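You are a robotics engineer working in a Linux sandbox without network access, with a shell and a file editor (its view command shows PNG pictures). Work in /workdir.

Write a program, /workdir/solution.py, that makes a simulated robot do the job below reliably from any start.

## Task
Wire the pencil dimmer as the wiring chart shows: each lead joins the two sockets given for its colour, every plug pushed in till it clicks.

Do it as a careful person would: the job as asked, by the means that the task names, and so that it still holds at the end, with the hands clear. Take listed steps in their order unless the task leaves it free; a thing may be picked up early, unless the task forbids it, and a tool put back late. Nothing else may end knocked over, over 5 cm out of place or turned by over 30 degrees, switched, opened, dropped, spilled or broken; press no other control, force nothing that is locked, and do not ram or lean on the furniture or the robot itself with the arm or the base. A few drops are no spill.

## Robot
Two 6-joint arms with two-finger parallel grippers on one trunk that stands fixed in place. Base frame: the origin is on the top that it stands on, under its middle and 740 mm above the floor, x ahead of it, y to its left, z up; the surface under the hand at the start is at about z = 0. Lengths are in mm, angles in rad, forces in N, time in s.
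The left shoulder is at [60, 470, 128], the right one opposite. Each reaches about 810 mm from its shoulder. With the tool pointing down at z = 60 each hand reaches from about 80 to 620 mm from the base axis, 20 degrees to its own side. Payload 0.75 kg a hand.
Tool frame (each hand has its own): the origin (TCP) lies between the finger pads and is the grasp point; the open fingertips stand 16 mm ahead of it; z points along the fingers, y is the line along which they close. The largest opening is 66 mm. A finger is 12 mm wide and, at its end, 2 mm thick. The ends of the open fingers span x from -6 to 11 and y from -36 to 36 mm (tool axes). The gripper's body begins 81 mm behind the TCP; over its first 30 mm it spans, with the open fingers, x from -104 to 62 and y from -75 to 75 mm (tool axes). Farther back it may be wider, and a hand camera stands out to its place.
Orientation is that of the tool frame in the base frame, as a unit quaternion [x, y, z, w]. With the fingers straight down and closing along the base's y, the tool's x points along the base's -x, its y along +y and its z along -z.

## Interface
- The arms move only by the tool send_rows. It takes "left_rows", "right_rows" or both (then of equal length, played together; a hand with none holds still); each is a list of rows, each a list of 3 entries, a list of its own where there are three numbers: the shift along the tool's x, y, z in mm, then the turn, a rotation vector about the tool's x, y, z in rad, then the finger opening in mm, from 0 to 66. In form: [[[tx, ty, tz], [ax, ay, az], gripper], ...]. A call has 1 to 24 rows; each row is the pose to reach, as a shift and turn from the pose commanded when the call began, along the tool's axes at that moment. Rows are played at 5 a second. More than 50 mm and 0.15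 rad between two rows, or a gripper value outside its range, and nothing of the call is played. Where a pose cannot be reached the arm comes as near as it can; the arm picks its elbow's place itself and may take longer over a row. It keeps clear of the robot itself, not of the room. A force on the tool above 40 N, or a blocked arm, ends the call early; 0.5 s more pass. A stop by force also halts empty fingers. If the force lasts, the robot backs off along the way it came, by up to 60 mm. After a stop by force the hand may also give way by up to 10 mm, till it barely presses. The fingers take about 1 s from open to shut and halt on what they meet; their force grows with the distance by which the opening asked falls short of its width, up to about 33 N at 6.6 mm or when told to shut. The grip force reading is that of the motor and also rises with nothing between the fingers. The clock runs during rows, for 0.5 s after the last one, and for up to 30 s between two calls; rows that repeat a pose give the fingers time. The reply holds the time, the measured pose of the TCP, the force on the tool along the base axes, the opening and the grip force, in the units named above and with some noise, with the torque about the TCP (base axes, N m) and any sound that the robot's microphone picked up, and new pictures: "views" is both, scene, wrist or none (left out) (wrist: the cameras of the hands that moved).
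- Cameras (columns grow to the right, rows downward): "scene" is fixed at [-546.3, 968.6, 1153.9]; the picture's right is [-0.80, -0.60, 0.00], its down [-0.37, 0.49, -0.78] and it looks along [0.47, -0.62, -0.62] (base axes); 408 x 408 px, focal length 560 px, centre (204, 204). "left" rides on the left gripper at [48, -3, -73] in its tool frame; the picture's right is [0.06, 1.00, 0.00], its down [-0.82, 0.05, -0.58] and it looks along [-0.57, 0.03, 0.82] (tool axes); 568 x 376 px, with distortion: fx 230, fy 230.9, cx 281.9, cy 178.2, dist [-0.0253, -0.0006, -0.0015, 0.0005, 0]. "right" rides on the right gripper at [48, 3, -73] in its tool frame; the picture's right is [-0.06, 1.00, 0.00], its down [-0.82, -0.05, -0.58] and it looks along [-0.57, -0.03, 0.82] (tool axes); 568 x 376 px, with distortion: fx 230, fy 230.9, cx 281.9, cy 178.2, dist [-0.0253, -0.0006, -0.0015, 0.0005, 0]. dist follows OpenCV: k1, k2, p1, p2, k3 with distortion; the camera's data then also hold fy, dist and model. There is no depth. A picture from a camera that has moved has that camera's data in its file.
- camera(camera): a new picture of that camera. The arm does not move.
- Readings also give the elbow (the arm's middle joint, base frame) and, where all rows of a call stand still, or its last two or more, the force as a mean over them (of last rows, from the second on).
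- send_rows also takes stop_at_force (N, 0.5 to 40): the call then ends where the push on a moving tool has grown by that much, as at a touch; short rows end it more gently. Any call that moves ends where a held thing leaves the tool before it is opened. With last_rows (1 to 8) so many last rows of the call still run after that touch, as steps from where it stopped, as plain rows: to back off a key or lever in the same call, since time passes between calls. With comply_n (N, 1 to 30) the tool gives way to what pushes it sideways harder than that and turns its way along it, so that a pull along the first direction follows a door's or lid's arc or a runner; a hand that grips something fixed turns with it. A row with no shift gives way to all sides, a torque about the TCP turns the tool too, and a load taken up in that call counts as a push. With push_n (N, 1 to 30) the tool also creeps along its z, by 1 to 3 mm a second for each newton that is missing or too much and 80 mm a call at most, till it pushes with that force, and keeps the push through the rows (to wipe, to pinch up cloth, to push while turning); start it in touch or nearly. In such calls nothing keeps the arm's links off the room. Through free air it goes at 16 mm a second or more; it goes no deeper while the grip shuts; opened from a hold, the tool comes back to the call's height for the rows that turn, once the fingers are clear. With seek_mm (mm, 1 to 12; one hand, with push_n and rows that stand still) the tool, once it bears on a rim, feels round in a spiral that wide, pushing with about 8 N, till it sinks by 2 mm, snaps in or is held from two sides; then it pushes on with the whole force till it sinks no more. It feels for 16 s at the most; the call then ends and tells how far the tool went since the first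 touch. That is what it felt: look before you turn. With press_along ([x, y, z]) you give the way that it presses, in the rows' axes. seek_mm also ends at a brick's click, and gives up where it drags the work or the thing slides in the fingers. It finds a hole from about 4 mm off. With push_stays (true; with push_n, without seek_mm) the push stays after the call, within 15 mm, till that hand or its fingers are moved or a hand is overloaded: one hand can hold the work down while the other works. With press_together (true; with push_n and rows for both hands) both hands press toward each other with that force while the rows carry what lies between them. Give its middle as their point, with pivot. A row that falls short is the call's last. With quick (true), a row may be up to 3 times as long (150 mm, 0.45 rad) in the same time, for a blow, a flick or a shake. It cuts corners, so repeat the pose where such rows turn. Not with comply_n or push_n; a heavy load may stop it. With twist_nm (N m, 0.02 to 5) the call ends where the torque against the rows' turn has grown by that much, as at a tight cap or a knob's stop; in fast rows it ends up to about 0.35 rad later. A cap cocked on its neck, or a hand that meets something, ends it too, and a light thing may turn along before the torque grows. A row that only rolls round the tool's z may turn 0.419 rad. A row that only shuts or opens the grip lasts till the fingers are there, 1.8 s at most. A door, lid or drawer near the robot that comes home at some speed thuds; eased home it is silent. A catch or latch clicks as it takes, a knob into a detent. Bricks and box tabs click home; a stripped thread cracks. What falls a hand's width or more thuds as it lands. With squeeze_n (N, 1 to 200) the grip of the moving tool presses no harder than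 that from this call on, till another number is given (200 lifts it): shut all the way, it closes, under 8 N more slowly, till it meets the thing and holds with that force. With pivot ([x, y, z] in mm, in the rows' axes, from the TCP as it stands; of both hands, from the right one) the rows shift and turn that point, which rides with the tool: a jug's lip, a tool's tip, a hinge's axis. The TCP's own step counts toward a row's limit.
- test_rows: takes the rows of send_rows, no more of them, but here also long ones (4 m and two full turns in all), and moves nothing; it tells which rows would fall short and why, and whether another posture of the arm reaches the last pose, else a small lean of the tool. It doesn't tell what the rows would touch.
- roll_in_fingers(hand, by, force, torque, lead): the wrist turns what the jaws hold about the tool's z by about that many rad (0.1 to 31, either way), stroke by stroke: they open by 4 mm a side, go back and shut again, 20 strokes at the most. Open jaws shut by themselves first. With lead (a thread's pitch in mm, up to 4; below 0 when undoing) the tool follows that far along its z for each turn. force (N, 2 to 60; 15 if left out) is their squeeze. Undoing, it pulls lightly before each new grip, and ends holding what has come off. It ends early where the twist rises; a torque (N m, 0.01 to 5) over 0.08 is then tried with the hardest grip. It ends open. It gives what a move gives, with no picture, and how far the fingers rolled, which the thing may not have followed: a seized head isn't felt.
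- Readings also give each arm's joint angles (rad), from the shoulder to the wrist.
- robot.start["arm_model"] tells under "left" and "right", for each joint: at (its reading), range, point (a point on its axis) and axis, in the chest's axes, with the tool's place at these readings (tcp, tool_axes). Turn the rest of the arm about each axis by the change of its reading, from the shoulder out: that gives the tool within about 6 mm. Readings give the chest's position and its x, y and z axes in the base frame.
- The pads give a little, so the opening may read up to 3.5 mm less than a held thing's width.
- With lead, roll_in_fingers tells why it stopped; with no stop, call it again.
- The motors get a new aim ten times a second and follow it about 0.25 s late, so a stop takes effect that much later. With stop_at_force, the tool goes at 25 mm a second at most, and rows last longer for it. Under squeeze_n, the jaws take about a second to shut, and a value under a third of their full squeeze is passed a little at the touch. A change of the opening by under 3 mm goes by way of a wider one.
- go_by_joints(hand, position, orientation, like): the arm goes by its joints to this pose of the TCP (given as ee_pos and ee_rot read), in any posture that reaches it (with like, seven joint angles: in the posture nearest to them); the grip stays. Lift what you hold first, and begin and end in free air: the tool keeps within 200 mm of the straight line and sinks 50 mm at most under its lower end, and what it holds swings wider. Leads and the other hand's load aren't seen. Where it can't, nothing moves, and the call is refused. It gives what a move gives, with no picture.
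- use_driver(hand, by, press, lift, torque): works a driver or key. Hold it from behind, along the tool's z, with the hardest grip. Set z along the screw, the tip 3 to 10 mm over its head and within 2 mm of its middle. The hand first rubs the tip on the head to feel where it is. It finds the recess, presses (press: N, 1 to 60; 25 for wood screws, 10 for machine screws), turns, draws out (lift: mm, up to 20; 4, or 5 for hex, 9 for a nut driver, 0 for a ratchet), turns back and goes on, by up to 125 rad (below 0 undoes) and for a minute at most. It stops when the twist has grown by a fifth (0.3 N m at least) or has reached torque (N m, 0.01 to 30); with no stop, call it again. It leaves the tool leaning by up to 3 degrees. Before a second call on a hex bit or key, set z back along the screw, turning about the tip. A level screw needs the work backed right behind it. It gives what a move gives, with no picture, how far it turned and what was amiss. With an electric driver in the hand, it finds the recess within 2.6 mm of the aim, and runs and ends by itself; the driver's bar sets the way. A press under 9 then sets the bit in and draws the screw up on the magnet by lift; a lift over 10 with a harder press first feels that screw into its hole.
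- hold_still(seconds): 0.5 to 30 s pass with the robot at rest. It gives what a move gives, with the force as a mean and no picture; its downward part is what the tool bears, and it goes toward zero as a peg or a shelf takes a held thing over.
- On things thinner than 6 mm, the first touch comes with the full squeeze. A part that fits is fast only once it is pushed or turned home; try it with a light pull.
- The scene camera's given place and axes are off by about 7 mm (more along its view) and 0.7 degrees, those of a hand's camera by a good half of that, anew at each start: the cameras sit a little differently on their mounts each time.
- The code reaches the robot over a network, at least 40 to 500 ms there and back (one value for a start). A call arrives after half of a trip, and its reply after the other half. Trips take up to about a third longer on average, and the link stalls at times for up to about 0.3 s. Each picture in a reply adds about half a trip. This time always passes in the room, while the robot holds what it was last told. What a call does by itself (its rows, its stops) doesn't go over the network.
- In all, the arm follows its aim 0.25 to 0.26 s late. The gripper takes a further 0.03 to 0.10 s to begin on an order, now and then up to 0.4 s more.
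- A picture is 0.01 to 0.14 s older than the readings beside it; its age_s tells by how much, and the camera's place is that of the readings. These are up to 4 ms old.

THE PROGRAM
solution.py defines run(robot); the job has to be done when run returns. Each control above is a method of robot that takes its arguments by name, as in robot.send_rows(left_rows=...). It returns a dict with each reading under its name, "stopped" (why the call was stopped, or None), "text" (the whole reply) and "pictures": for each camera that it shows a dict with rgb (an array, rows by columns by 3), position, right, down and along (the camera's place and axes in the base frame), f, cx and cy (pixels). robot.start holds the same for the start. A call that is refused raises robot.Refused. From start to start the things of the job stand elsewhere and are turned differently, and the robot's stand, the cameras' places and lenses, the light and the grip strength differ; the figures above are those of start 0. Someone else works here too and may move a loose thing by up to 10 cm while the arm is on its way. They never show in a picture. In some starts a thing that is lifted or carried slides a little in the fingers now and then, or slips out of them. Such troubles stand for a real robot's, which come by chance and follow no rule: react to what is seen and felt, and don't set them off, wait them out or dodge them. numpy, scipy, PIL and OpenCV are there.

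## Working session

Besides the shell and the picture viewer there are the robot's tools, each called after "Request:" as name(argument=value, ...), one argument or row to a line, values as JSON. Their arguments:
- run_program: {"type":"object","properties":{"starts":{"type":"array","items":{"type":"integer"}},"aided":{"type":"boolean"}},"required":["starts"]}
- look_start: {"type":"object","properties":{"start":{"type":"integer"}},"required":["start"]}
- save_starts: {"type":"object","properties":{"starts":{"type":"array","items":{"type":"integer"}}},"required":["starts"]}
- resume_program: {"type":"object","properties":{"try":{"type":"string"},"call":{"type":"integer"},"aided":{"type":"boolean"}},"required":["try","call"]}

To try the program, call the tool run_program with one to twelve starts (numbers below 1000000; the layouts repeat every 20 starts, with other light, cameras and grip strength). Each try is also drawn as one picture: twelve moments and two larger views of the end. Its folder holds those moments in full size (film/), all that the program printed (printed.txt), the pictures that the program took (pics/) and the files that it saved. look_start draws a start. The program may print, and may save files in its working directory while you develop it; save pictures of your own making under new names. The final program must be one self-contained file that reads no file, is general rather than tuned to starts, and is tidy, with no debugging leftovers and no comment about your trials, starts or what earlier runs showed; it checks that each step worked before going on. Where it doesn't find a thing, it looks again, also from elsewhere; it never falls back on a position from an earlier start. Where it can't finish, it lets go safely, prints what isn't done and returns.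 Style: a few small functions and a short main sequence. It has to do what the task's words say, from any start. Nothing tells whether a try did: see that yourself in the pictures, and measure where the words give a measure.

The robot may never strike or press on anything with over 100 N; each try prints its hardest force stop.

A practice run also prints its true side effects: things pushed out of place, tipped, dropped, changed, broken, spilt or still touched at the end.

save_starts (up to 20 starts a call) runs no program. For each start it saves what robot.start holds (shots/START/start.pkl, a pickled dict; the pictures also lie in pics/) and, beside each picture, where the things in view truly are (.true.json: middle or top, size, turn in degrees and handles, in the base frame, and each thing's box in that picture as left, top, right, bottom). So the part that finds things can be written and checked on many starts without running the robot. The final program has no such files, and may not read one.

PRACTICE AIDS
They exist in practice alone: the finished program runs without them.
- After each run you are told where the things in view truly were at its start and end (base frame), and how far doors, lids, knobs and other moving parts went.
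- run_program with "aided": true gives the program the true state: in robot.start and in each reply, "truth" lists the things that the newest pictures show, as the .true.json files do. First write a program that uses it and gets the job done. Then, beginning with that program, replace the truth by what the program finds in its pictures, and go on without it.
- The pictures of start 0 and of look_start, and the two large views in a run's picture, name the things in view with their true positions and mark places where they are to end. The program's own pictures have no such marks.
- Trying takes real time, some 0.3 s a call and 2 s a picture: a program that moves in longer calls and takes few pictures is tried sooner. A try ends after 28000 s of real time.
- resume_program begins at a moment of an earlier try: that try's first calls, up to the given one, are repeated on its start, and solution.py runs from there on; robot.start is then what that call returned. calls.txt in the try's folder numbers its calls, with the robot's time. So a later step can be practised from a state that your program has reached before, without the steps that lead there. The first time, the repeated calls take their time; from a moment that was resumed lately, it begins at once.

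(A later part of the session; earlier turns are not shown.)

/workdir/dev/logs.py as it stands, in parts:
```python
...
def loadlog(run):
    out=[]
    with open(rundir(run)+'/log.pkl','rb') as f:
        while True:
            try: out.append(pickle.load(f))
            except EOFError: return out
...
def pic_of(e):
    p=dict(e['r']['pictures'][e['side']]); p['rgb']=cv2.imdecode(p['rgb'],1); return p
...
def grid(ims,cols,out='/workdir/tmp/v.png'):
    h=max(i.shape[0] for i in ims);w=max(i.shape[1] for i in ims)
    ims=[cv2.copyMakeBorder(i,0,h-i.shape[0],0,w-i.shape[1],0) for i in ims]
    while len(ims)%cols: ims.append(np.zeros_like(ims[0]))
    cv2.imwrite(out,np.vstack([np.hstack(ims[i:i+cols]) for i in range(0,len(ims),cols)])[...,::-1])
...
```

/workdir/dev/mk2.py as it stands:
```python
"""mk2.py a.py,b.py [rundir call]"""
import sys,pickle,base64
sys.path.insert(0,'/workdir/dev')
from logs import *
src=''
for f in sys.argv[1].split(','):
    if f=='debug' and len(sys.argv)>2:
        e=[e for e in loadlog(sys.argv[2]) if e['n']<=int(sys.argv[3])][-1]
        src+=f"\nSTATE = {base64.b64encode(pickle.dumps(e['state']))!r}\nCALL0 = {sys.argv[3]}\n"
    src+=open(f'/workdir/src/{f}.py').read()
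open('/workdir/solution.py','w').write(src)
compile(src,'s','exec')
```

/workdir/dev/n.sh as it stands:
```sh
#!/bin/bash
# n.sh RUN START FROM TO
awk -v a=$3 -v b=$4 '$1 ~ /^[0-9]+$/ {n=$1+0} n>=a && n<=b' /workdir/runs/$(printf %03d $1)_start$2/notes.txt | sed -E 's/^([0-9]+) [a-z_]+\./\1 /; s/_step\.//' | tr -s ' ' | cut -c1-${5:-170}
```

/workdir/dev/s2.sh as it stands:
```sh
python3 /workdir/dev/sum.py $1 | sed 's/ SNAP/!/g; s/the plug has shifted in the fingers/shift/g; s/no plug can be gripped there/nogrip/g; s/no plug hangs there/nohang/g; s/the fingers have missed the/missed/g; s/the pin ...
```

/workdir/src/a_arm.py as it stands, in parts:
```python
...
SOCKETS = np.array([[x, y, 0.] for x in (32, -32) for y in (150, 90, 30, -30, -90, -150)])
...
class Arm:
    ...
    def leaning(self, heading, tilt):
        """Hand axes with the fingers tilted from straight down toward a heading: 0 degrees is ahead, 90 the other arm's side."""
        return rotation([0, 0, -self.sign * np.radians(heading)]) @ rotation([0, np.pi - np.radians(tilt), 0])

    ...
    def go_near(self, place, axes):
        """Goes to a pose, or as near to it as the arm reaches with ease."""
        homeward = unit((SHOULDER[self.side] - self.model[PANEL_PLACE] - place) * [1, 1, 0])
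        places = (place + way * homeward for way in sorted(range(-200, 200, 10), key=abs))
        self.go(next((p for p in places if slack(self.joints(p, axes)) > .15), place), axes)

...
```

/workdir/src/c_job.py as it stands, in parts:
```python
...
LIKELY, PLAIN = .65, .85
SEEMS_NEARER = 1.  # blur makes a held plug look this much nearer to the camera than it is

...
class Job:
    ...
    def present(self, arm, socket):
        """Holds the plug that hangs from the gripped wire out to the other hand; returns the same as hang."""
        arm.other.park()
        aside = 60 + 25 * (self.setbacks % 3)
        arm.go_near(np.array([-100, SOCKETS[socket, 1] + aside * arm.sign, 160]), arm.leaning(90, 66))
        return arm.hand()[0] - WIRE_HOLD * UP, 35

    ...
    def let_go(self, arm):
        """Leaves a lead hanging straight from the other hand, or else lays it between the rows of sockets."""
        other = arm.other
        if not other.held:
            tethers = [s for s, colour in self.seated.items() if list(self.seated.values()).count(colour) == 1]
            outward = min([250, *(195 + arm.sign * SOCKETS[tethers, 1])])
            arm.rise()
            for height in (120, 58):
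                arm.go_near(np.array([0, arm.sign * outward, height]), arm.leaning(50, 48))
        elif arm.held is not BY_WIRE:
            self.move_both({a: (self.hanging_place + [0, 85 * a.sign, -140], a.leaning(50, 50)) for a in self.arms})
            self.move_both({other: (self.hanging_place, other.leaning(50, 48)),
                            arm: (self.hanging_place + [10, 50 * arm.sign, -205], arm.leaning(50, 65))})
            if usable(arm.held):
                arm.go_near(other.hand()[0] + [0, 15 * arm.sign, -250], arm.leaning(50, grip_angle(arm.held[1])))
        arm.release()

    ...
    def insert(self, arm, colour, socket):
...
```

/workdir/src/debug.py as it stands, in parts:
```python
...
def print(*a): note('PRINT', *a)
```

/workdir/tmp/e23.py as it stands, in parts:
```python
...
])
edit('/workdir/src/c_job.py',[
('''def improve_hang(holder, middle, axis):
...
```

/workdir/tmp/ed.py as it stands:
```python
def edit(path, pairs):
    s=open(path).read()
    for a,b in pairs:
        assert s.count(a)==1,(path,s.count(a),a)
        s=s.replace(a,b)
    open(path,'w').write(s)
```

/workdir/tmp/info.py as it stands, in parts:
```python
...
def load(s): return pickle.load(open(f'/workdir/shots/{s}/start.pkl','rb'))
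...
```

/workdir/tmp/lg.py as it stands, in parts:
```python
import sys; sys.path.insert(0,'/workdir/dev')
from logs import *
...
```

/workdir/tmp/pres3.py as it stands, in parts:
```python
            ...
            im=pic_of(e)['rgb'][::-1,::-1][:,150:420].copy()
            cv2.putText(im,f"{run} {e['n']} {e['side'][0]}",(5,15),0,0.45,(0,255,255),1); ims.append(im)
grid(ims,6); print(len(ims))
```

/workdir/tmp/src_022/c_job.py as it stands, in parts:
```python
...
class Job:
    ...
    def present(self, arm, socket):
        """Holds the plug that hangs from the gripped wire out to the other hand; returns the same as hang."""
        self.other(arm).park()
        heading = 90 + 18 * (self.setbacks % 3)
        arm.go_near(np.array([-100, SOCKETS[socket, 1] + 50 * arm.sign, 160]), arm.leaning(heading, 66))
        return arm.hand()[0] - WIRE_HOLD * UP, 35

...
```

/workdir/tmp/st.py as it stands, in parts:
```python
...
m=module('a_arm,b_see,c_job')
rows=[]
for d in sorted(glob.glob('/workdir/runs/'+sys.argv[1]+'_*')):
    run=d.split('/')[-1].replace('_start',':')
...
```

```bash
cd /workdir && sed -i 's/\[0, 15 \* arm.sign, -250\]/[0, 10 * arm.sign, -260]/' src/c_job.py && python3 dev/mk2.py a_arm,b_see,c_job,debug,faults2 && grep -n "\.other(" solution.py; python3 -m pyflakes solution.py 2>&1 | head
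```

```text
python3.13: No module named pyflakes
```

Request:
run_program(
  starts=[45,51,106,52],
  aided=true,
)

```text
start 45: the program ran to its end; ended at 796 s after 567 calls; force stops 0; side effects: none; picture: runs/024_start45/film.png
truly, at the start (base frame, mm): red patch lead middle [237.0, 290.0, 15.0]; red banana plug middle [216.0, 196.0, 18.0], turned 178.0 degrees; red banana plug middle [258.0, 196.0, 18.0], turned 178.0 degrees; yellow patch lead middle [237.0, -380.0, 15.0]; yellow banana plug middle [216.0, -286.0, 18.0], turned 178.0 degrees; yellow banana plug middle [258.0, -286.0, 18.0], turned 178.0 degrees; green patch lead middle [335.0, 290.0, 15.0]; green banana plug middle [314.0, 196.0, 18.0], turned 178.0 degrees; green banana plug middle [356.0, 196.0, 18.0], turned 178.0 degrees; blue patch lead middle [335.0, -380.0, 15.0]; blue banana plug middle [314.0, -286.0, 18.0], turned 178.0 degrees; blue banana plug middle [356.0, -286.0, 18.0], turned 178.0 degrees; orange patch lead middle [433.0, 290.0, 15.0]; orange banana plug middle [412.0, 196.0, 18.0], turned 178.0 degrees; orange banana plug middle [454.0, 196.0, 18.0], turned 178.0 degrees; black patch lead middle [433.0, -380.0, 15.0]
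truly, at the end (base frame, mm): red patch lead middle [362.0, 97.0, 70.0]; red banana plug middle [302.0, 105.0, 46.0], turned 170.0 degrees; red banana plug middle [366.0, 105.0, 46.0], turned -17.0 degrees; yellow patch lead middle [237.0, -380.0, 15.0]; yellow banana plug middle [216.0, -287.0, 18.0], turned 9.0 degrees; yellow banana plug middle [258.0, -287.0, 18.0], turned 15.0 degrees; green patch lead middle [335.0, 290.0, 15.0]; green banana plug middle [314.0, 196.0, 18.0], turned 178.0 degrees; green banana plug middle [356.0, 196.0, 18.0], turned 177.0 degrees; blue patch lead middle [351.0, -180.0, 74.0]; blue banana plug middle [302.0, -195.0, 46.0], turned -107.0 degrees; blue banana plug middle [366.0, -195.0, 46.0], turned -27.0 degrees; orange patch lead middle [433.0, 290.0, 15.0]; orange banana plug middle [454.0, 196.0, 18.0], turned 177.0 degrees; black patch lead middle [433.0, -380.0, 15.0]; black banana plug middle [412.0, -287.0, 18.0], turned 45.0 degrees

start 51: the program ran to its end; ended at 629 s after 439 calls; force stops 1, the hardest at 40 N; side effects: none; picture: runs/024_start51/film.png
truly, at the start (base frame, mm): red patch lead middle [237.0, 190.0, 15.0]; red banana plug middle [216.0, 96.0, 18.0], turned 178.0 degrees; red banana plug middle [258.0, 96.0, 18.0], turned 178.0 degrees; yellow patch lead middle [237.0, -480.0, 15.0]; yellow banana plug middle [216.0, -386.0, 18.0], turned 178.0 degrees; yellow banana plug middle [258.0, -386.0, 18.0], turned 178.0 degrees; green patch lead middle [335.0, 190.0, 15.0]; green banana plug middle [314.0, 96.0, 18.0], turned 178.0 degrees; green banana plug middle [356.0, 96.0, 18.0], turned 178.0 degrees; blue patch lead middle [335.0, -480.0, 15.0]; blue banana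 plug middle [314.0, -386.0, 18.0], turned 178.0 degrees; blue banana plug middle [356.0, -386.0, 18.0], turned 178.0 degrees; orange patch lead middle [433.0, 190.0, 15.0]; orange banana plug middle [412.0, 96.0, 18.0], turned 178.0 degrees; orange banana plug middle [454.0, 96.0, 18.0], turned 178.0 degrees; black patch lead middle [433.0, -480.0, 15.0]
truly, at the end (base frame, mm): red patch lead middle [347.0, 73.0, 105.0]; red banana plug middle [364.0, 32.0, 52.0], turned -32.0 degrees; red banana plug middle [300.0, 32.0, 52.0], turned -24.0 degrees; yellow patch lead middle [236.0, -462.0, 15.0]; yellow banana plug middle [215.0, -369.0, 18.0], turned 179.0 degrees; yellow banana plug middle [257.0, -368.0, 18.0], turned 179.0 degrees; green patch lead middle [332.0, 208.0, 15.0]; green banana plug middle [312.0, 115.0, 18.0], turned 178.0 degrees; blue patch lead middle [359.0, -287.0, 84.0]; blue banana plug middle [367.0, -268.0, 46.0], turned -89.0 degrees; blue banana plug middle [303.0, -268.0, 46.0], turned -44.0 degrees; orange banana plug middle [452.0, 115.0, 18.0], turned 178.0 degrees; black patch lead middle [432.0, -461.0, 15.0]; black banana plug middle [411.0, -368.0, 18.0], turned 178.0 degrees; black banana plug middle [453.0, -368.0, 18.0], turned 179.0 degrees; pink wiping cloth middle [275.0, 417.0, 26.0], its own corners [[310.0, 329.0, 13.0], [298.0, 399.0, 5.0], [239.0, 540.0, 46.0], [313.0, 358.0, 37.0]], 24% lying open

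start 106: the program ran to its end; ended at 772 s after 442 calls; force stops 0; side effects: none; picture: runs/024_start106/film.png
truly, at the start (base frame, mm): red patch lead middle [237.0, 190.0, 15.0]; red banana plug middle [216.0, 97.0, 18.0], turned 178.0 degrees; red banana plug middle [258.0, 97.0, 18.0], turned 178.0 degrees; yellow patch lead middle [237.0, -479.0, 15.0]; yellow banana plug middle [216.0, -386.0, 18.0], turned 178.0 degrees; yellow banana plug middle [258.0, -386.0, 18.0], turned 178.0 degrees; green patch lead middle [335.0, 190.0, 15.0]; green banana plug middle [314.0, 97.0, 18.0], turned 178.0 degrees; green banana plug middle [356.0, 97.0, 18.0], turned 178.0 degrees; blue patch lead middle [335.0, -480.0, 15.0]; blue banana plug middle [314.0, -386.0, 18.0], turned 178.0 degrees; blue banana plug middle [356.0, -386.0, 18.0], turned 178.0 degrees; orange patch lead middle [433.0, 190.0, 15.0]; orange banana plug middle [412.0, 97.0, 18.0], turned 178.0 degrees; orange banana plug middle [454.0, 97.0, 18.0], turned 178.0 degrees; black patch lead middle [433.0, -479.0, 15.0]
truly, at the end (base frame, mm): red patch lead middle [349.0, -11.0, 81.0]; red banana plug middle [303.0, 5.0, 46.0], turned -90.0 degrees; red banana plug middle [367.0, 6.0, 46.0], turned -64.0 degrees; yellow patch lead middle [237.0, -479.0, 15.0]; yellow banana plug middle [216.0, -386.0, 18.0], turned 177.0 degrees; yellow banana plug middle [258.0, -386.0, 18.0], turned 177.0 degrees; green patch lead middle [335.0, 190.0, 15.0]; green banana plug middle [314.0, 97.0, 18.0], turned 178.0 degrees; blue patch lead middle [333.0, -301.0, 85.0]; blue banana plug middle [367.0, -295.0, 46.0], turned -76.0 degrees; blue banana plug middle [303.0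, -295.0, 46.0], turned 73.0 degrees; orange patch lead middle [433.0, 190.0, 15.0]; black patch lead middle [433.0, -479.0, 15.0]; black banana plug middle [454.0, -386.0, 18.0], turned 178.0 degrees; pink wiping cloth middle [276.0, 408.0, 26.0], its own corners [[310.0, 320.0, 14.0], [299.0, 391.0, 5.0], [241.0, 531.0, 46.0], [314.0, 349.0, 37.0]], 24% lying open; dimmer panel middle [335.0, -145.0, 38.0], turned -90.0 degrees

start 52: the program ran to its end; ended at 740 s after 482 calls; force stops 0; side effects: none; picture: runs/024_start52/film.png
truly, at the start (base frame, mm): red patch lead middle [237.0, 240.0, 15.0]; red banana plug middle [216.0, 146.0, 18.0], turned 178.0 degrees; red banana plug middle [258.0, 146.0, 18.0], turned 178.0 degrees; yellow patch lead middle [237.0, -430.0, 15.0]; yellow banana plug middle [216.0, -336.0, 18.0], turned 178.0 degrees; yellow banana plug middle [258.0, -336.0, 18.0], turned 178.0 degrees; green patch lead middle [335.0, 240.0, 15.0]; green banana plug middle [314.0, 146.0, 18.0], turned 178.0 degrees; green banana plug middle [356.0, 146.0, 18.0], turned 178.0 degrees; blue patch lead middle [335.0, -430.0, 15.0]; blue banana plug middle [314.0, -336.0, 18.0], turned 178.0 degrees; blue banana plug middle [356.0, -336.0, 18.0], turned 178.0 degrees; orange patch lead middle [433.0, 240.0, 15.0]; orange banana plug middle [412.0, 146.0, 18.0], turned 178.0 degrees; orange banana plug middle [454.0, 146.0, 18.0], turned 178.0 degrees; black patch lead middle [433.0, -430.0, 15.0]
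truly, at the end (base frame, mm): red patch lead middle [369.0, 45.0, 78.0]; red banana plug middle [303.0, 55.0, 46.0], turned 45.0 degrees; red banana plug middle [367.0, 55.0, 46.0], turned -109.0 degrees; yellow patch lead middle [237.0, -430.0, 15.0]; yellow banana plug middle [216.0, -336.0, 18.0], turned 178.0 degrees; yellow banana plug middle [258.0, -336.0, 18.0], turned 178.0 degrees; green patch lead middle [335.0, 240.0, 15.0]; green banana plug middle [314.0, 146.0, 18.0], turned 169.0 degrees; blue patch lead middle [349.0, -262.0, 79.0]; blue banana plug middle [366.0, -245.0, 46.0], turned -52.0 degrees; blue banana plug middle [302.0, -245.0, 46.0], turned 22.0 degrees; orange patch lead middle [433.0, 240.0, 15.0]; black patch lead middle [433.0, -430.0, 15.0]; black banana plug middle [412.0, -336.0, 18.0], turned 178.0 degrees; black banana plug middle [454.0, -336.0, 18.0], turned 178.0 degrees; pink wiping cloth middle [276.0, 458.0, 26.0], its own corners [[311.0, 370.0, 14.0], [299.0, 441.0, 5.0], [241.0, 581.0, 46.0], [314.0, 399.0, 37.0]], 24% lying open
```

```bash
cd /workdir; bash dev/s2.sh 024; grep -h REFUSED runs/024*/notes.txt; n=$(grep -m1 "stopped in" runs/024_start51/notes.txt | cut -d' ' -f1); bash dev/n.sh 24 51 $((n-22)) $((n+16)) 170 | grep -v PRINT | cut -c1-170
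```

```text
024_start106 chart ok 
  blue: |26 |65 THUD *FAULT high* |83 |122 |138 |143 |165 |171 |189 e1p1! |210 |224 |226 e0p1! 
  red: |247 |260 THUD *FAULT high* |278 |317 |333 |338 |352 |358 |383 e0p1! |403 |417 |419 e0p2! 
  PRINT Not wired: nothing 
024_start45 chart ok 
  blue: |26 |65 THUD *FAULT high* |83 |123 *missed plug* |148 |175 |180 |194 |200 |218 *shift* |247 e0p1! |266 |280 |282 *shift* |312 e1p2! 
  red: |335 |374 THUD *FAULT high* |392 |431 |449 |454 |468 |474 |499 e0p2! |520 |534 |536 e1p6! 
  PRINT Not wired: nothing 
024_start51 chart ok 
  blue: |26 |65 THUD *FAULT high* |83 |123 |140 |145 |165 |171 |186 |192 |217 e0p1! |238 |252 |254 e0p1! 
  red: |277 |290 THUD, THUD *FAULT high* |308 |347 |366 e0p1! |386 |400 |402 e0p2! *FORCE* 
  PRINT Not wired: nothing 
024_start52 chart ok 
  blue: |26 |65 THUD *FAULT high* |83 |123 |141 |147 |165 e1p6! |195 |209 |211 e0p5! 
  red: |241 |254 THUD *FAULT high* |272 |312 |335 |340 |354 |360 |384 |390 |415 e0p2! |436 |450 |452 e0p6! 
  PRINT Not wired: nothing 
404 measure_grip.go L 590.1 [ 29.1 142.5 93.3] lag [ 6 -19 3 4 -12 1] F [ 4 -6 3] w 11.3
405 enter.measure_grip LOOK L moved [ 0.5 0.5 -0.9]
406 measure_grip.go L 591.5 [ 31. 143.3 77.1] lag [ 5 -4 6 -21 -8 20] F [ 3 -2 5] w 11.3
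407 enter.measure_grip LOOK L moved [ 1.3 0.8 -1. ]
408 measure_grip.go L 592.8 [ 32. 143.2 51.8] lag [ 3 -6 7 -15 -7 9] F [ 3 -3 4] w 11.3
409 enter.measure_grip LOOK L moved [ 1. 0.7 -1.5]
 FIND [405, 407, 409] red 1.17 [ 30.6 150.9 47.4] [ 0 1 -100] err [-1.9 -0.4 0.6] ang [-0.7 -0.4]
410 touch.nudge L 594.6 [ 35.2 144.8 40.8] lag [ -1 -4 4 -31 -3 29] F [ 2 -2 4] w 11.3
411 touch.nudge L 595.4 [ 33.9 144.8 34.8] lag [ 2 -2 -2 -3 4 2] F [0 0 3] w 11.3
412 touch.nudge L 596.2 [ 33.9 144.6 31.2] lag [ 2 -4 -13 -26 5 24] F [-8 10 3] w 11.3
413 touch.nudge L 597.1 [ 34.2 143.8 30.1] lag [ 3 -5 -1 1 6 1] F [ 0 -1 3] w 11.3
414 touch.nudge L 598.1 [ 33.8 142.9 27.5] lag [ 3 -3 1 8 5 -7] F [ 1 -3 5] w 11.3
415 touch.press L 598.8 [ 33. 144.1 24. ] lag [ 2 4 7 -18 -3 20] F [ 1 -3 5] w 11.3
416 touch.press L 599.7 [ 32.7 144.3 18.5] lag [ 2 8 9 13 -3 -12] F [ 6 -5 6] w 11.0
417 push_home.press L 600.4 [ 32.6 144.5 14.8] lag [ 1 16 5 14 2 -7] F [ 2 -3 9] w 11.0
418 push_home.press L 601.3 [ 32.4 144.8 12.9] lag [ 1 23 11 20 -2 -15] F [ 4 -6 13] w 11.0 heard: snap
419 _insert2.insert.leave L 602.1 [ 32.5 144.9 12.9] lag [-2 0 0 -2 -3 7] F [ 1 -4 4] w 11.0
420 release.grip L 608.5 [ 33. 144.8 13.6] lag [ -1 1 -3 31 -1 -28] F [ 1 -1 1] w 23.0
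421 go_near.go L 609.5 [ 4.7 181.7 26.5] lag [ 30 -51 6 16 5 3] F [ 11 -26 -12] w 23.0
426 go_near.go L 611.0 [ -6.9 183.1 53.4] lag [0 0 0 0 0 0] F [ 6 -5 2] w 28.1 stopped in row 4 (left hand): the force on the tool passed its limit at 40 N (the readings 
SETBACK stopped in row 4 (left hand): the force on the tool passed its limit at 40 N (the readings are from after the stop); the commanded pose is now the measured one
427 release.grip L 615.5 [ -7.2 183.9 50.4] lag [-1 -5 -2 -1 0 0] F [-1 0 4] w 28.1
428 go_near.go L 616.5 [-15.8 223. 79.8] lag [ 6 -31 -2 2 15 -2] F [ 10 -10 -2] w 28.1
429 go_near.go L 617.5 [-17. 226.2 118.3] lag [ -4 -29 -24 11 9 -12] F [-1 2 -9] w 28.1
432 recover.park L 621.9 [-69.3 444.5 162.8] lag [ -6 -15 -3 6 8 -10] F [ 9 -6 5] w 66.0
433 release.grip R 622.7 [ 20. 17.8 141.2] lag [ 0 -2 -4 2 -1 0] F [-1 -2 2] w 27.6
434 go_near.go R 623.6 [ -1.5 -19.3 168.7] lag [ -1 -28 -3 -10 3 14] F [9 8 1] w 27.6
437 recover.park R 627.9 [ -75.8 -152.6 157.8] lag [ 2 -23 -14 -2 12 2] F [ 3 1 -7] w 65.5
438 clear_hands.park L 628.6 [-70.7 446.2 162.1] lag [ -6 -12 -7 4 3 -7] F [ 6 -5 2] w 66.0
439 clear_hands.park R 629.4 [ -75.8 -153.3 159.9] lag [ 2 -23 -6 0 1 0] F [ 2 1 -7] w 65.5
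cpu 81.09856156699999
```

```bash
cd /workdir && python3 dev/logs.py 024:51 3 1 359-362 388-410; sed -n 417,428p runs/024_start51/calls.txt; bash dev/n.sh 24 51 394 404 170 | grep -v PRINT | cut -c1-170
```

```text
9
417 600.4 s send_rows
418 601.3 s send_rows
419 602.1 s send_rows
420 608.5 s send_rows
421 609.5 s send_rows
422 611.0 s send_rows
423 612.1 s hold_still
424 612.9 s go_by_joints
425 614.0 s hold_still
426 614.7 s go_by_joints
427 615.5 s send_rows
428 616.5 s send_rows
394 sight.look_at LOOK L moved [ 0.4 0.3 -0.2]
 FIND [392, 394] red 1.39 [-100. 76.5 97.4] [ -7 -1 -100] err [0.5 0.4 0.6] ang [0.7 0.5]
395 take_plug.go L 579.6 [-117.1 103.7 101.5] lag [ 9 0 2 -1 -20 8] F [-1 -3 5] w 43.7
396 take_end.take_plug LOOK L moved [ 1.2 0.5 -1.6]
 FIND [392, 394, 396] red 1.35 [-99.9 76.1 96.9] [ -7 -3 -100] err [0.9 0.4 0.1] ang [1.5 0.6]
397 take_plug.nudge L 581.2 [-107.1 86.3 100.1] lag [ 2 1 -19 26 -9 -25] F [-4 12 0] w 43.7
398 take_plug.nudge L 582.0 [-101.1 75.2 98.9] lag [ 5 -3 -15 -2 -4 3] F [-3 14 -2] w 43.7
399 take_plug.nudge L 582.8 [-99.1 72.3 99.5] lag [ 6 -3 -17 -9 -9 10] F [-5 15 -1] w 43.7
400 shut_on.grip L 584.1 [-98.4 71.2 100.1] lag [ 6 -5 -14 -24 -8 25] F [-4 12 1] w 11.5
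STEP red [5, 6, 11] [(52, array([ 5.5, 0. , -1.9])), 'by its wire']
401 release.grip R 586.1 [-100. 88.3 156.5] lag [ 3 -2 -6 2 -2 2] F [-1 1 1] w 27.6
402 go_near.go R 587.1 [-98.5 36.7 168.6] lag [ -6 -34 -4 -15 7 19] F [ 8 10 -2] w 27.6
STEP red [5, 6, 11] [(52, array([ 5.5, 0. , -1.9])), None]
403 _insert2.insert.move_both L 589.4 [ 28.9 140.9 96.1] lag [ 14 -32 4 -19 0 24] F [ 5 -12 -3] w 11.3
403 _insert2.insert.move_both R 589.4 [ 18.7 16.6 142.5] lag [ 4 1 -19 -21 -3 23] F [-8 -8 -2] w 27.6
404 measure_grip.go L 590.1 [ 29.1 142.5 93.3] lag [ 6 -19 3 4 -12 1] F [ 4 -6 3] w 11.3
```

View /workdir/tmp/v.png

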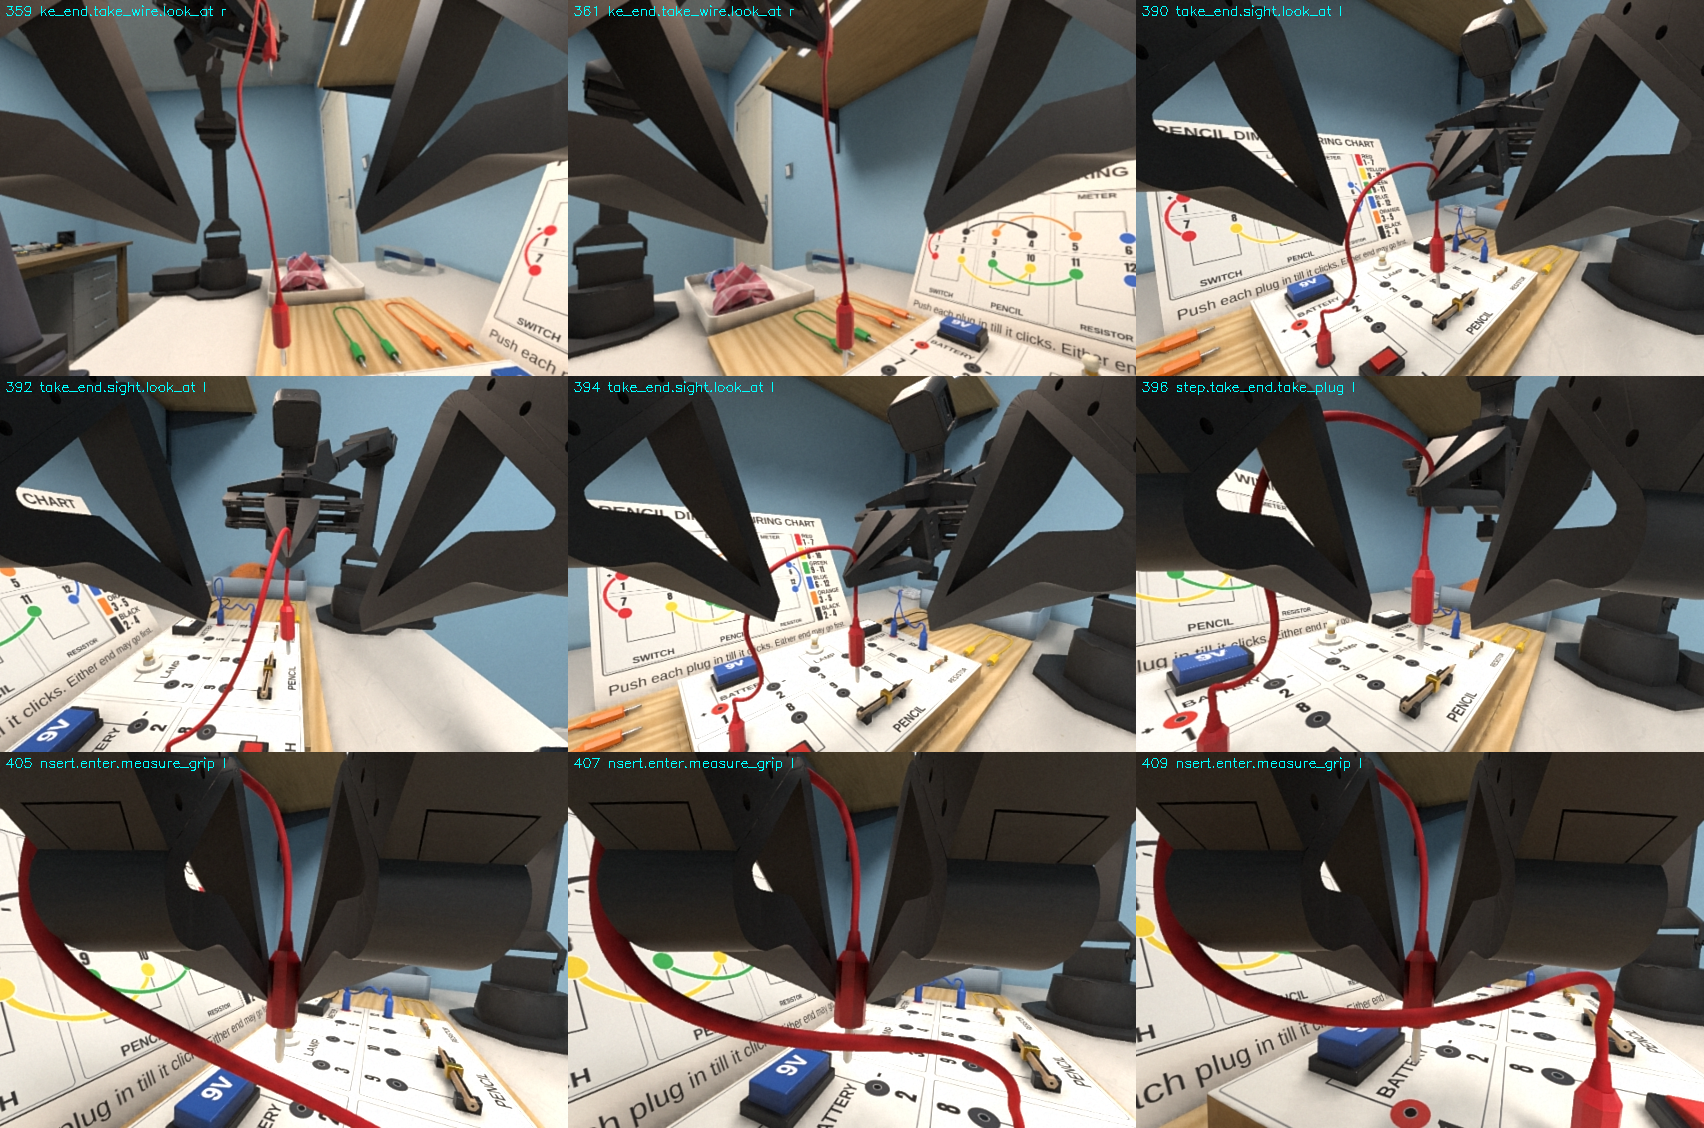

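```bash
cd /workdir && cat > tmp/pres4.py <<'E'
import sys; sys.path.insert(0,'/workdir/dev')
from logs import *
ims=[]
for run in sys.argv[1:]:
    L=loadlog(run); on=False
    for e,f in zip(L,L[1:]):
        if 'present' in e['tag']: on=True
        if on and 'side' in e and 'touch' in f['tag']:
            im=cv2.resize(pic_of(e)['rgb'][::-1,::-1].copy(),None,fx=.55,fy=.55,interpolation=cv2.INTER_AREA)
            cv2.putText(im,f"{run} {e['n']} {e['side'][0]}",(5,15),0,0.45,(0,255,255),1); ims.append(im); on=False
grid(ims,6); print(len(ims))
E
python3 tmp/pres4.py 019:100 019:101 019:102 019:105 019:106 019:107 019:111 019:113 019:116 019:117 019:119 024:45 024:51 024:52 024:106
```

```text
30
```

View /workdir/tmp/v.png

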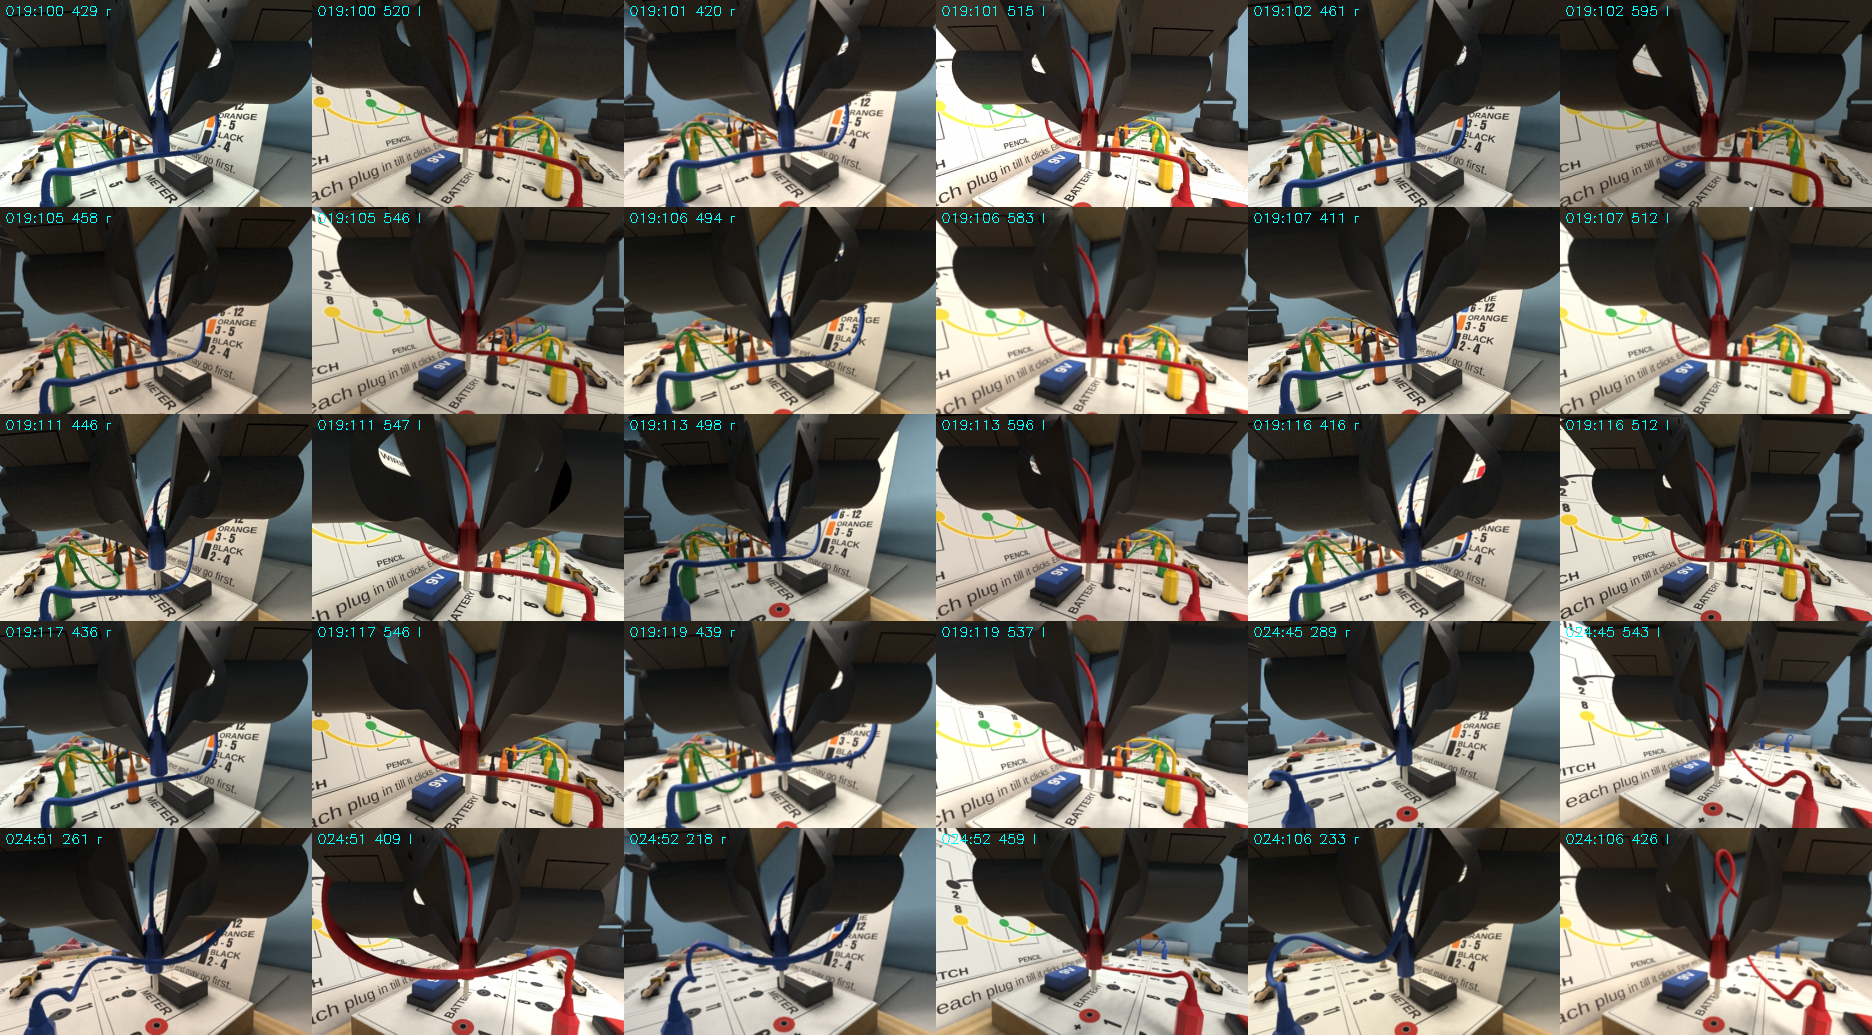

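```bash
cd /workdir && bash dev/n.sh 24 45 218 262 170 | grep -v "PRINT\|LOOK\|measure_grip.go" | sed -E 's/ lag \[[^]]*\]//' | cut -c1-130; bash dev/n.sh 24 45 282 330 170 | grep  "STEP\|FIND\|press\|SETB" | sed -E 's/ lag \[[^]]*\]//' | cut -c1-130
```

```text
218 take_wire.grip L 338.2 [-123. 57.4 142. ] F [-1 8 2] w 0.7
STEP blue [] ['by its wire', (52, array([ 5.9, 0. , -2.1]))]
219 move_both.go R 339.7 [-111.4 -79.4 233.1] F [ 0 10 6] w 11.6
220 _insert2.insert.move_both R 341.9 [ -28.1 -147. 114. ] F [-2 2 6] w 11.6
220 _insert2.insert.move_both L 341.9 [-44. -13.5 140.5] F [-6 14 -2] w 0.7
 FIND [222, 224, 226] blue 1.26 [ -32.8 -150.1 51.8] [ 1 1 -100] err [-0.8 -0.2 0.3] ang [ 3.7 -1.1]
227 touch.nudge R 347.7 [ -26.8 -147.5 41. ] F [-1 2 6] w 11.6
228 touch.nudge R 348.6 [ -26.6 -147.7 35.5] F [3 2 6] w 11.6
229 touch.nudge R 349.4 [ -26.9 -148.1 32.3] F [3 1 6] w 11.6
230 touch.nudge R 350.2 [ -27.2 -147.9 30.4] F [ -2 -10 2] w 11.6
231 touch.nudge R 351.1 [ -27.2 -146.6 27.4] F [1 2 6] w 11.6
232 touch.press R 351.9 [ -26.9 -147.4 26.5] F [3 6 8] w 11.6
233 touch.press R 352.7 [ -26.8 -147.7 25.8] F [3 3 8] w 11.6
234 touch.press R 353.6 [ -26.9 -147.9 25.3] F [4 4 8] w 11.6
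 FIND [236, 238, 240] blue 1.25 [ -30.7 -149.3 46.8] [ 17 9 -98] err [-0.8 0.1 0.1] ang [0.6 1.6]
SETBACK the plug has shifted in the fingers
244 go_near.go R 362.5 [ -28.3 -147.1 122. ] F [ 0 1 -9] w 10.9
STEP blue [] ['by its wire', (40, array([ 5.2, 0. , -2.3]))]
248 _insert2.insert.move_both R 366.2 [ -29.9 -151.9 104.8] F [-7 -9 -3] w 10.9
248 _insert2.insert.move_both L 366.2 [-43.1 -15.6 137.3] F [-4 12 -4] w 0.7
 FIND [250, 252, 254] blue 1.25 [ -31.4 -149. 48.9] [ -2 0 -100] err [-0.4 -0.1 0.2] ang [1. 0.8]
255 touch.nudge R 372.0 [ -28.6 -146.4 39.1] F [0 2 6] w 10.9
256 touch.nudge R 372.8 [ -28.6 -147.6 34.1] F [0 1 6] w 10.9
257 touch.nudge R 373.6 [ -28.4 -147.2 30.7] F [0 3 6] w 10.9
258 touch.nudge R 374.6 [ -28. -148.8 28.7] F [3 6 3] w 10.9
259 touch.nudge R 375.5 [ -28.4 -147.5 26.6] F [-2 1 5] w 10.9
260 touch.press R 376.3 [ -28.8 -148.5 24. ] F [3 5 5] w 10.9
261 touch.press R 377.2 [ -28.7 -148.5 21. ] F [3 6 7] w 10.9
262 push_home.press R 378.2 [ -28.4 -148.7 11.3] F [ 0 2 10] w 10.9 heard: snap
STEP blue [11] [None, (52, array([ 4.7, 0. , -1.8]))]
 FIND [285, 287, 289] blue 1.30 [ 31.4 -150.4 48. ] [ 1 2 -100] err [0.6 0.1 1. ] ang [ 1.2 -0. ]
295 touch.press R 421.6 [ 34.8 -145.5 27.1] F [4 7 7] w 10.9
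296 touch.press R 422.4 [ 35.2 -146.2 26.7] F [5 2 8] w 10.9
297 touch.press R 423.2 [ 35. -146.5 24.4] F [6 3 7] w 10.9
 FIND [299, 301, 303] blue 1.27 [ 33.4 -147.8 51.9] [ 16 23 -96] err [0.3 0.3 0.1] ang [16.3 1.1]
SETBACK the plug has shifted in the fingers
STEP blue [11] [None, (35, array([ 5.4, -0.3, -0.4]))]
 FIND [315, 317, 319] blue 1.24 [ 29.7 -150.4 48.6] [ 1 -1 -100] err [-0.2 0.8 0.4] ang [-0.3 0.7]
325 touch.press R 451.9 [ 33.6 -146.4 26.5] F [7 5 8] w 10.9
326 touch.press R 452.8 [ 33.8 -147. 25.6] F [ 8 3 10] w 10.9
327 touch.press R 453.7 [ 34.1 -147.3 21.7] F [2 4 8] w 10.9
328 push_home.press R 454.5 [ 34.3 -147.3 14.4] F [ 3 2 14] w 10.9
329 push_home.press R 455.4 [ 34.3 -147.2 12. ] F [ 9 6 15] w 10.9 heard: snap
```

```bash
cd /workdir && python3 tmp/st.py "0[12][69 24]" 2>&1 | tail -3; python3 - <<'E'
import pickle,numpy as np,collections
R=pickle.load(open('/workdir/tmp/st.pkl','rb'))
D=collections.defaultdict(list)
for r in R: D[r['run']].append(r)
for k,v in D.items(): print(k,len(v),'miss',sum(not r['ok'] for r in v),'gf',[round(np.median([r['gf'] for r in v if r['side']==s] or [0])) for s in('left','right')],'end forth',[round(float(np.median([r['end'][0] for r in v if r['side']==s and r['ok']] or [0])),1) for s in('left','right')])
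E
```

```text
016:1 12 miss 0 gf [28, 28] end forth [-0.7, -1.0]
016:10 11 miss 0 gf [33, 33] end forth [-0.5, -1.4]
016:11 12 miss 0 gf [32, 32] end forth [-0.6, -0.6]
016:12 13 miss 1 gf [33, 33] end forth [-0.7, -1.5]
016:14 12 miss 2 gf [33, 33] end forth [-1.5, -1.2]
016:15 12 miss 1 gf [33, 33] end forth [-1.1, -0.8]
016:16 12 miss 0 gf [30, 30] end forth [-0.9, -0.6]
016:19 12 miss 1 gf [33, 33] end forth [-0.3, -0.7]
016:3 12 miss 1 gf [33, 33] end forth [-1.6, -1.9]
016:4 12 miss 1 gf [33, 33] end forth [-0.6, -1.3]
016:8 12 miss 0 gf [33, 33] end forth [-0.2, -0.5]
016:9 12 miss 0 gf [25, 25] end forth [-0.4, -0.8]
019:100 11 miss 0 gf [33, 33] end forth [-0.3, -0.6]
019:101 12 miss 0 gf [28, 28] end forth [-1.0, -0.3]
019:102 12 miss 3 gf [33, 33] end forth [-0.6, -1.0]
019:105 12 miss 0 gf [29, 29] end forth [-0.6, -0.9]
019:106 13 miss 2 gf [23, 23] end forth [-0.7, -0.9]
019:107 12 miss 0 gf [21, 21] end forth [-1.3, -1.1]
019:111 12 miss 1 gf [29, 29] end forth [-0.4, -1.4]
019:113 13 miss 2 gf [33, 33] end forth [-1.1, -1.2]
019:116 12 miss 1 gf [33, 33] end forth [-1.1, -0.9]
019:117 11 miss 0 gf [20, 20] end forth [-0.6, -2.1]
019:118 16 miss 11 gf [33, 33] end forth [-1.2, -1.6]
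019:119 12 miss 1 gf [33, 33] end forth [-0.2, -0.5]
022:106 23 miss 4 gf [23, 23] end forth [-0.9, -1.3]
022:118 14 miss 0 gf [33, 33] end forth [-1.2, -2.0]
022:40 14 miss 0 gf [33, 33] end forth [-1.2, -1.5]
022:45 16 miss 2 gf [33, 33] end forth [-1.1, -0.8]
022:51 17 miss 2 gf [33, 33] end forth [-0.5, -1.9]
022:52 14 miss 0 gf [31, 31] end forth [-1.7, -1.8]
024:106 4 miss 0 gf [23, 23] end forth [-1.5, -0.8]
024:45 6 miss 2 gf [33, 33] end forth [-1.8, -1.8]
024:51 4 miss 0 gf [33, 33] end forth [-1.7, -2.1]
024:52 4 miss 0 gf [31, 31] end forth [-1.5, -1.6]
```

```bash
cd /workdir && python3 tmp/st.py "0[12][24-9]" 2>&1 | tail -1;  sed -i "s#glob.glob('/workdir/runs/'+sys.argv\[1\]+'_\*')#[d for a in sys.argv[1:] for d in glob.glob('/workdir/runs/'+a+'_*')]#" tmp/st.py; python3 tmp/st.py 016 017 018 019 022 024; cat > tmp/st3.py <<'E'
import pickle,numpy as np,collections
R=pickle.load(open('/workdir/tmp/st.pkl','rb'))
F=[b for a,b in zip([dict(ok=True)]+R,R) if a['ok'] and not (b['run']=='019:118' and b['n']>260)]
print(len(F),sum(not r['ok'] for r in F))
for key in('pre','con'):
  for i,name in enumerate(('forth','aside')):
    x=np.array([r[key][i] for r in F]); miss=np.array([not r['ok'] for r in F]); slow=np.array([len(r['zs'])>3 for r in F])
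    print(key,name,[f'{a}:{miss[m].sum()}+{(slow&~miss)[m].sum()}/{m.sum()}' for a in np.arange(-2.5,2.5,.5) for m in [(x>=a)&(x<a+.5)] if m.sum()])
E
python3 tmp/st3.py
```

```text
517 33
pre forth ['-2.0:1+1/13', '-1.5:4+5/38', '-1.0:1+5/83', '-0.5:8+11/164', '0.0:12+5/139', '0.5:6+1/73', '1.0:0+0/4', '1.5:1+0/3']
pre aside ['-2.0:0+0/1', '-1.5:0+0/2', '-1.0:3+7/75', '-0.5:14+8/175', '0.0:13+6/168', '0.5:0+7/83', '1.0:0+0/7', '1.5:1+0/2', '2.0:1+0/3']
con forth ['-2.5:0+0/1', '-2.0:0+1/8', '-1.5:2+4/34', '-1.0:7+7/87', '-0.5:1+2/112', '0.0:4+4/141', '0.5:6+6/92', '1.0:7+3/30', '1.5:2+0/6', '2.0:3+1/5']
con aside ['-2.5:1+0/1', '-2.0:3+1/13', '-1.5:3+5/29', '-1.0:6+5/85', '-0.5:5+8/156', '0.0:5+2/135', '0.5:2+4/63', '1.0:3+1/23', '1.5:1+2/7', '2.0:2+0/2']
```

```bash
cd /workdir && python3 - <<'E'
import sys; sys.path.insert(0,'/workdir/tmp')
from ed import edit
edit('/workdir/src/c_job.py',[
('''        aside = 60 + 25 * (self.setbacks % 3)
        arm.go_near(np.array([-100, SOCKETS[socket, 1] + aside * arm.sign, 160]), arm.leaning(90, 66))
''','''        heading = 90 + 18 * (self.setbacks % 3)
        arm.go_near(np.array([-100, SOCKETS[socket, 1] + 50 * arm.sign, 160]), arm.leaning(heading, 66))
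'''),
('SEEMS_NEARER = 1. ','SEEMS_NEARER = .5 '),
])
E
rm -rf tmp/src_025; cp -r src tmp/src_025; python3 dev/mk2.py a_arm,b_see,c_job,debug
```

```text
(no output)
```

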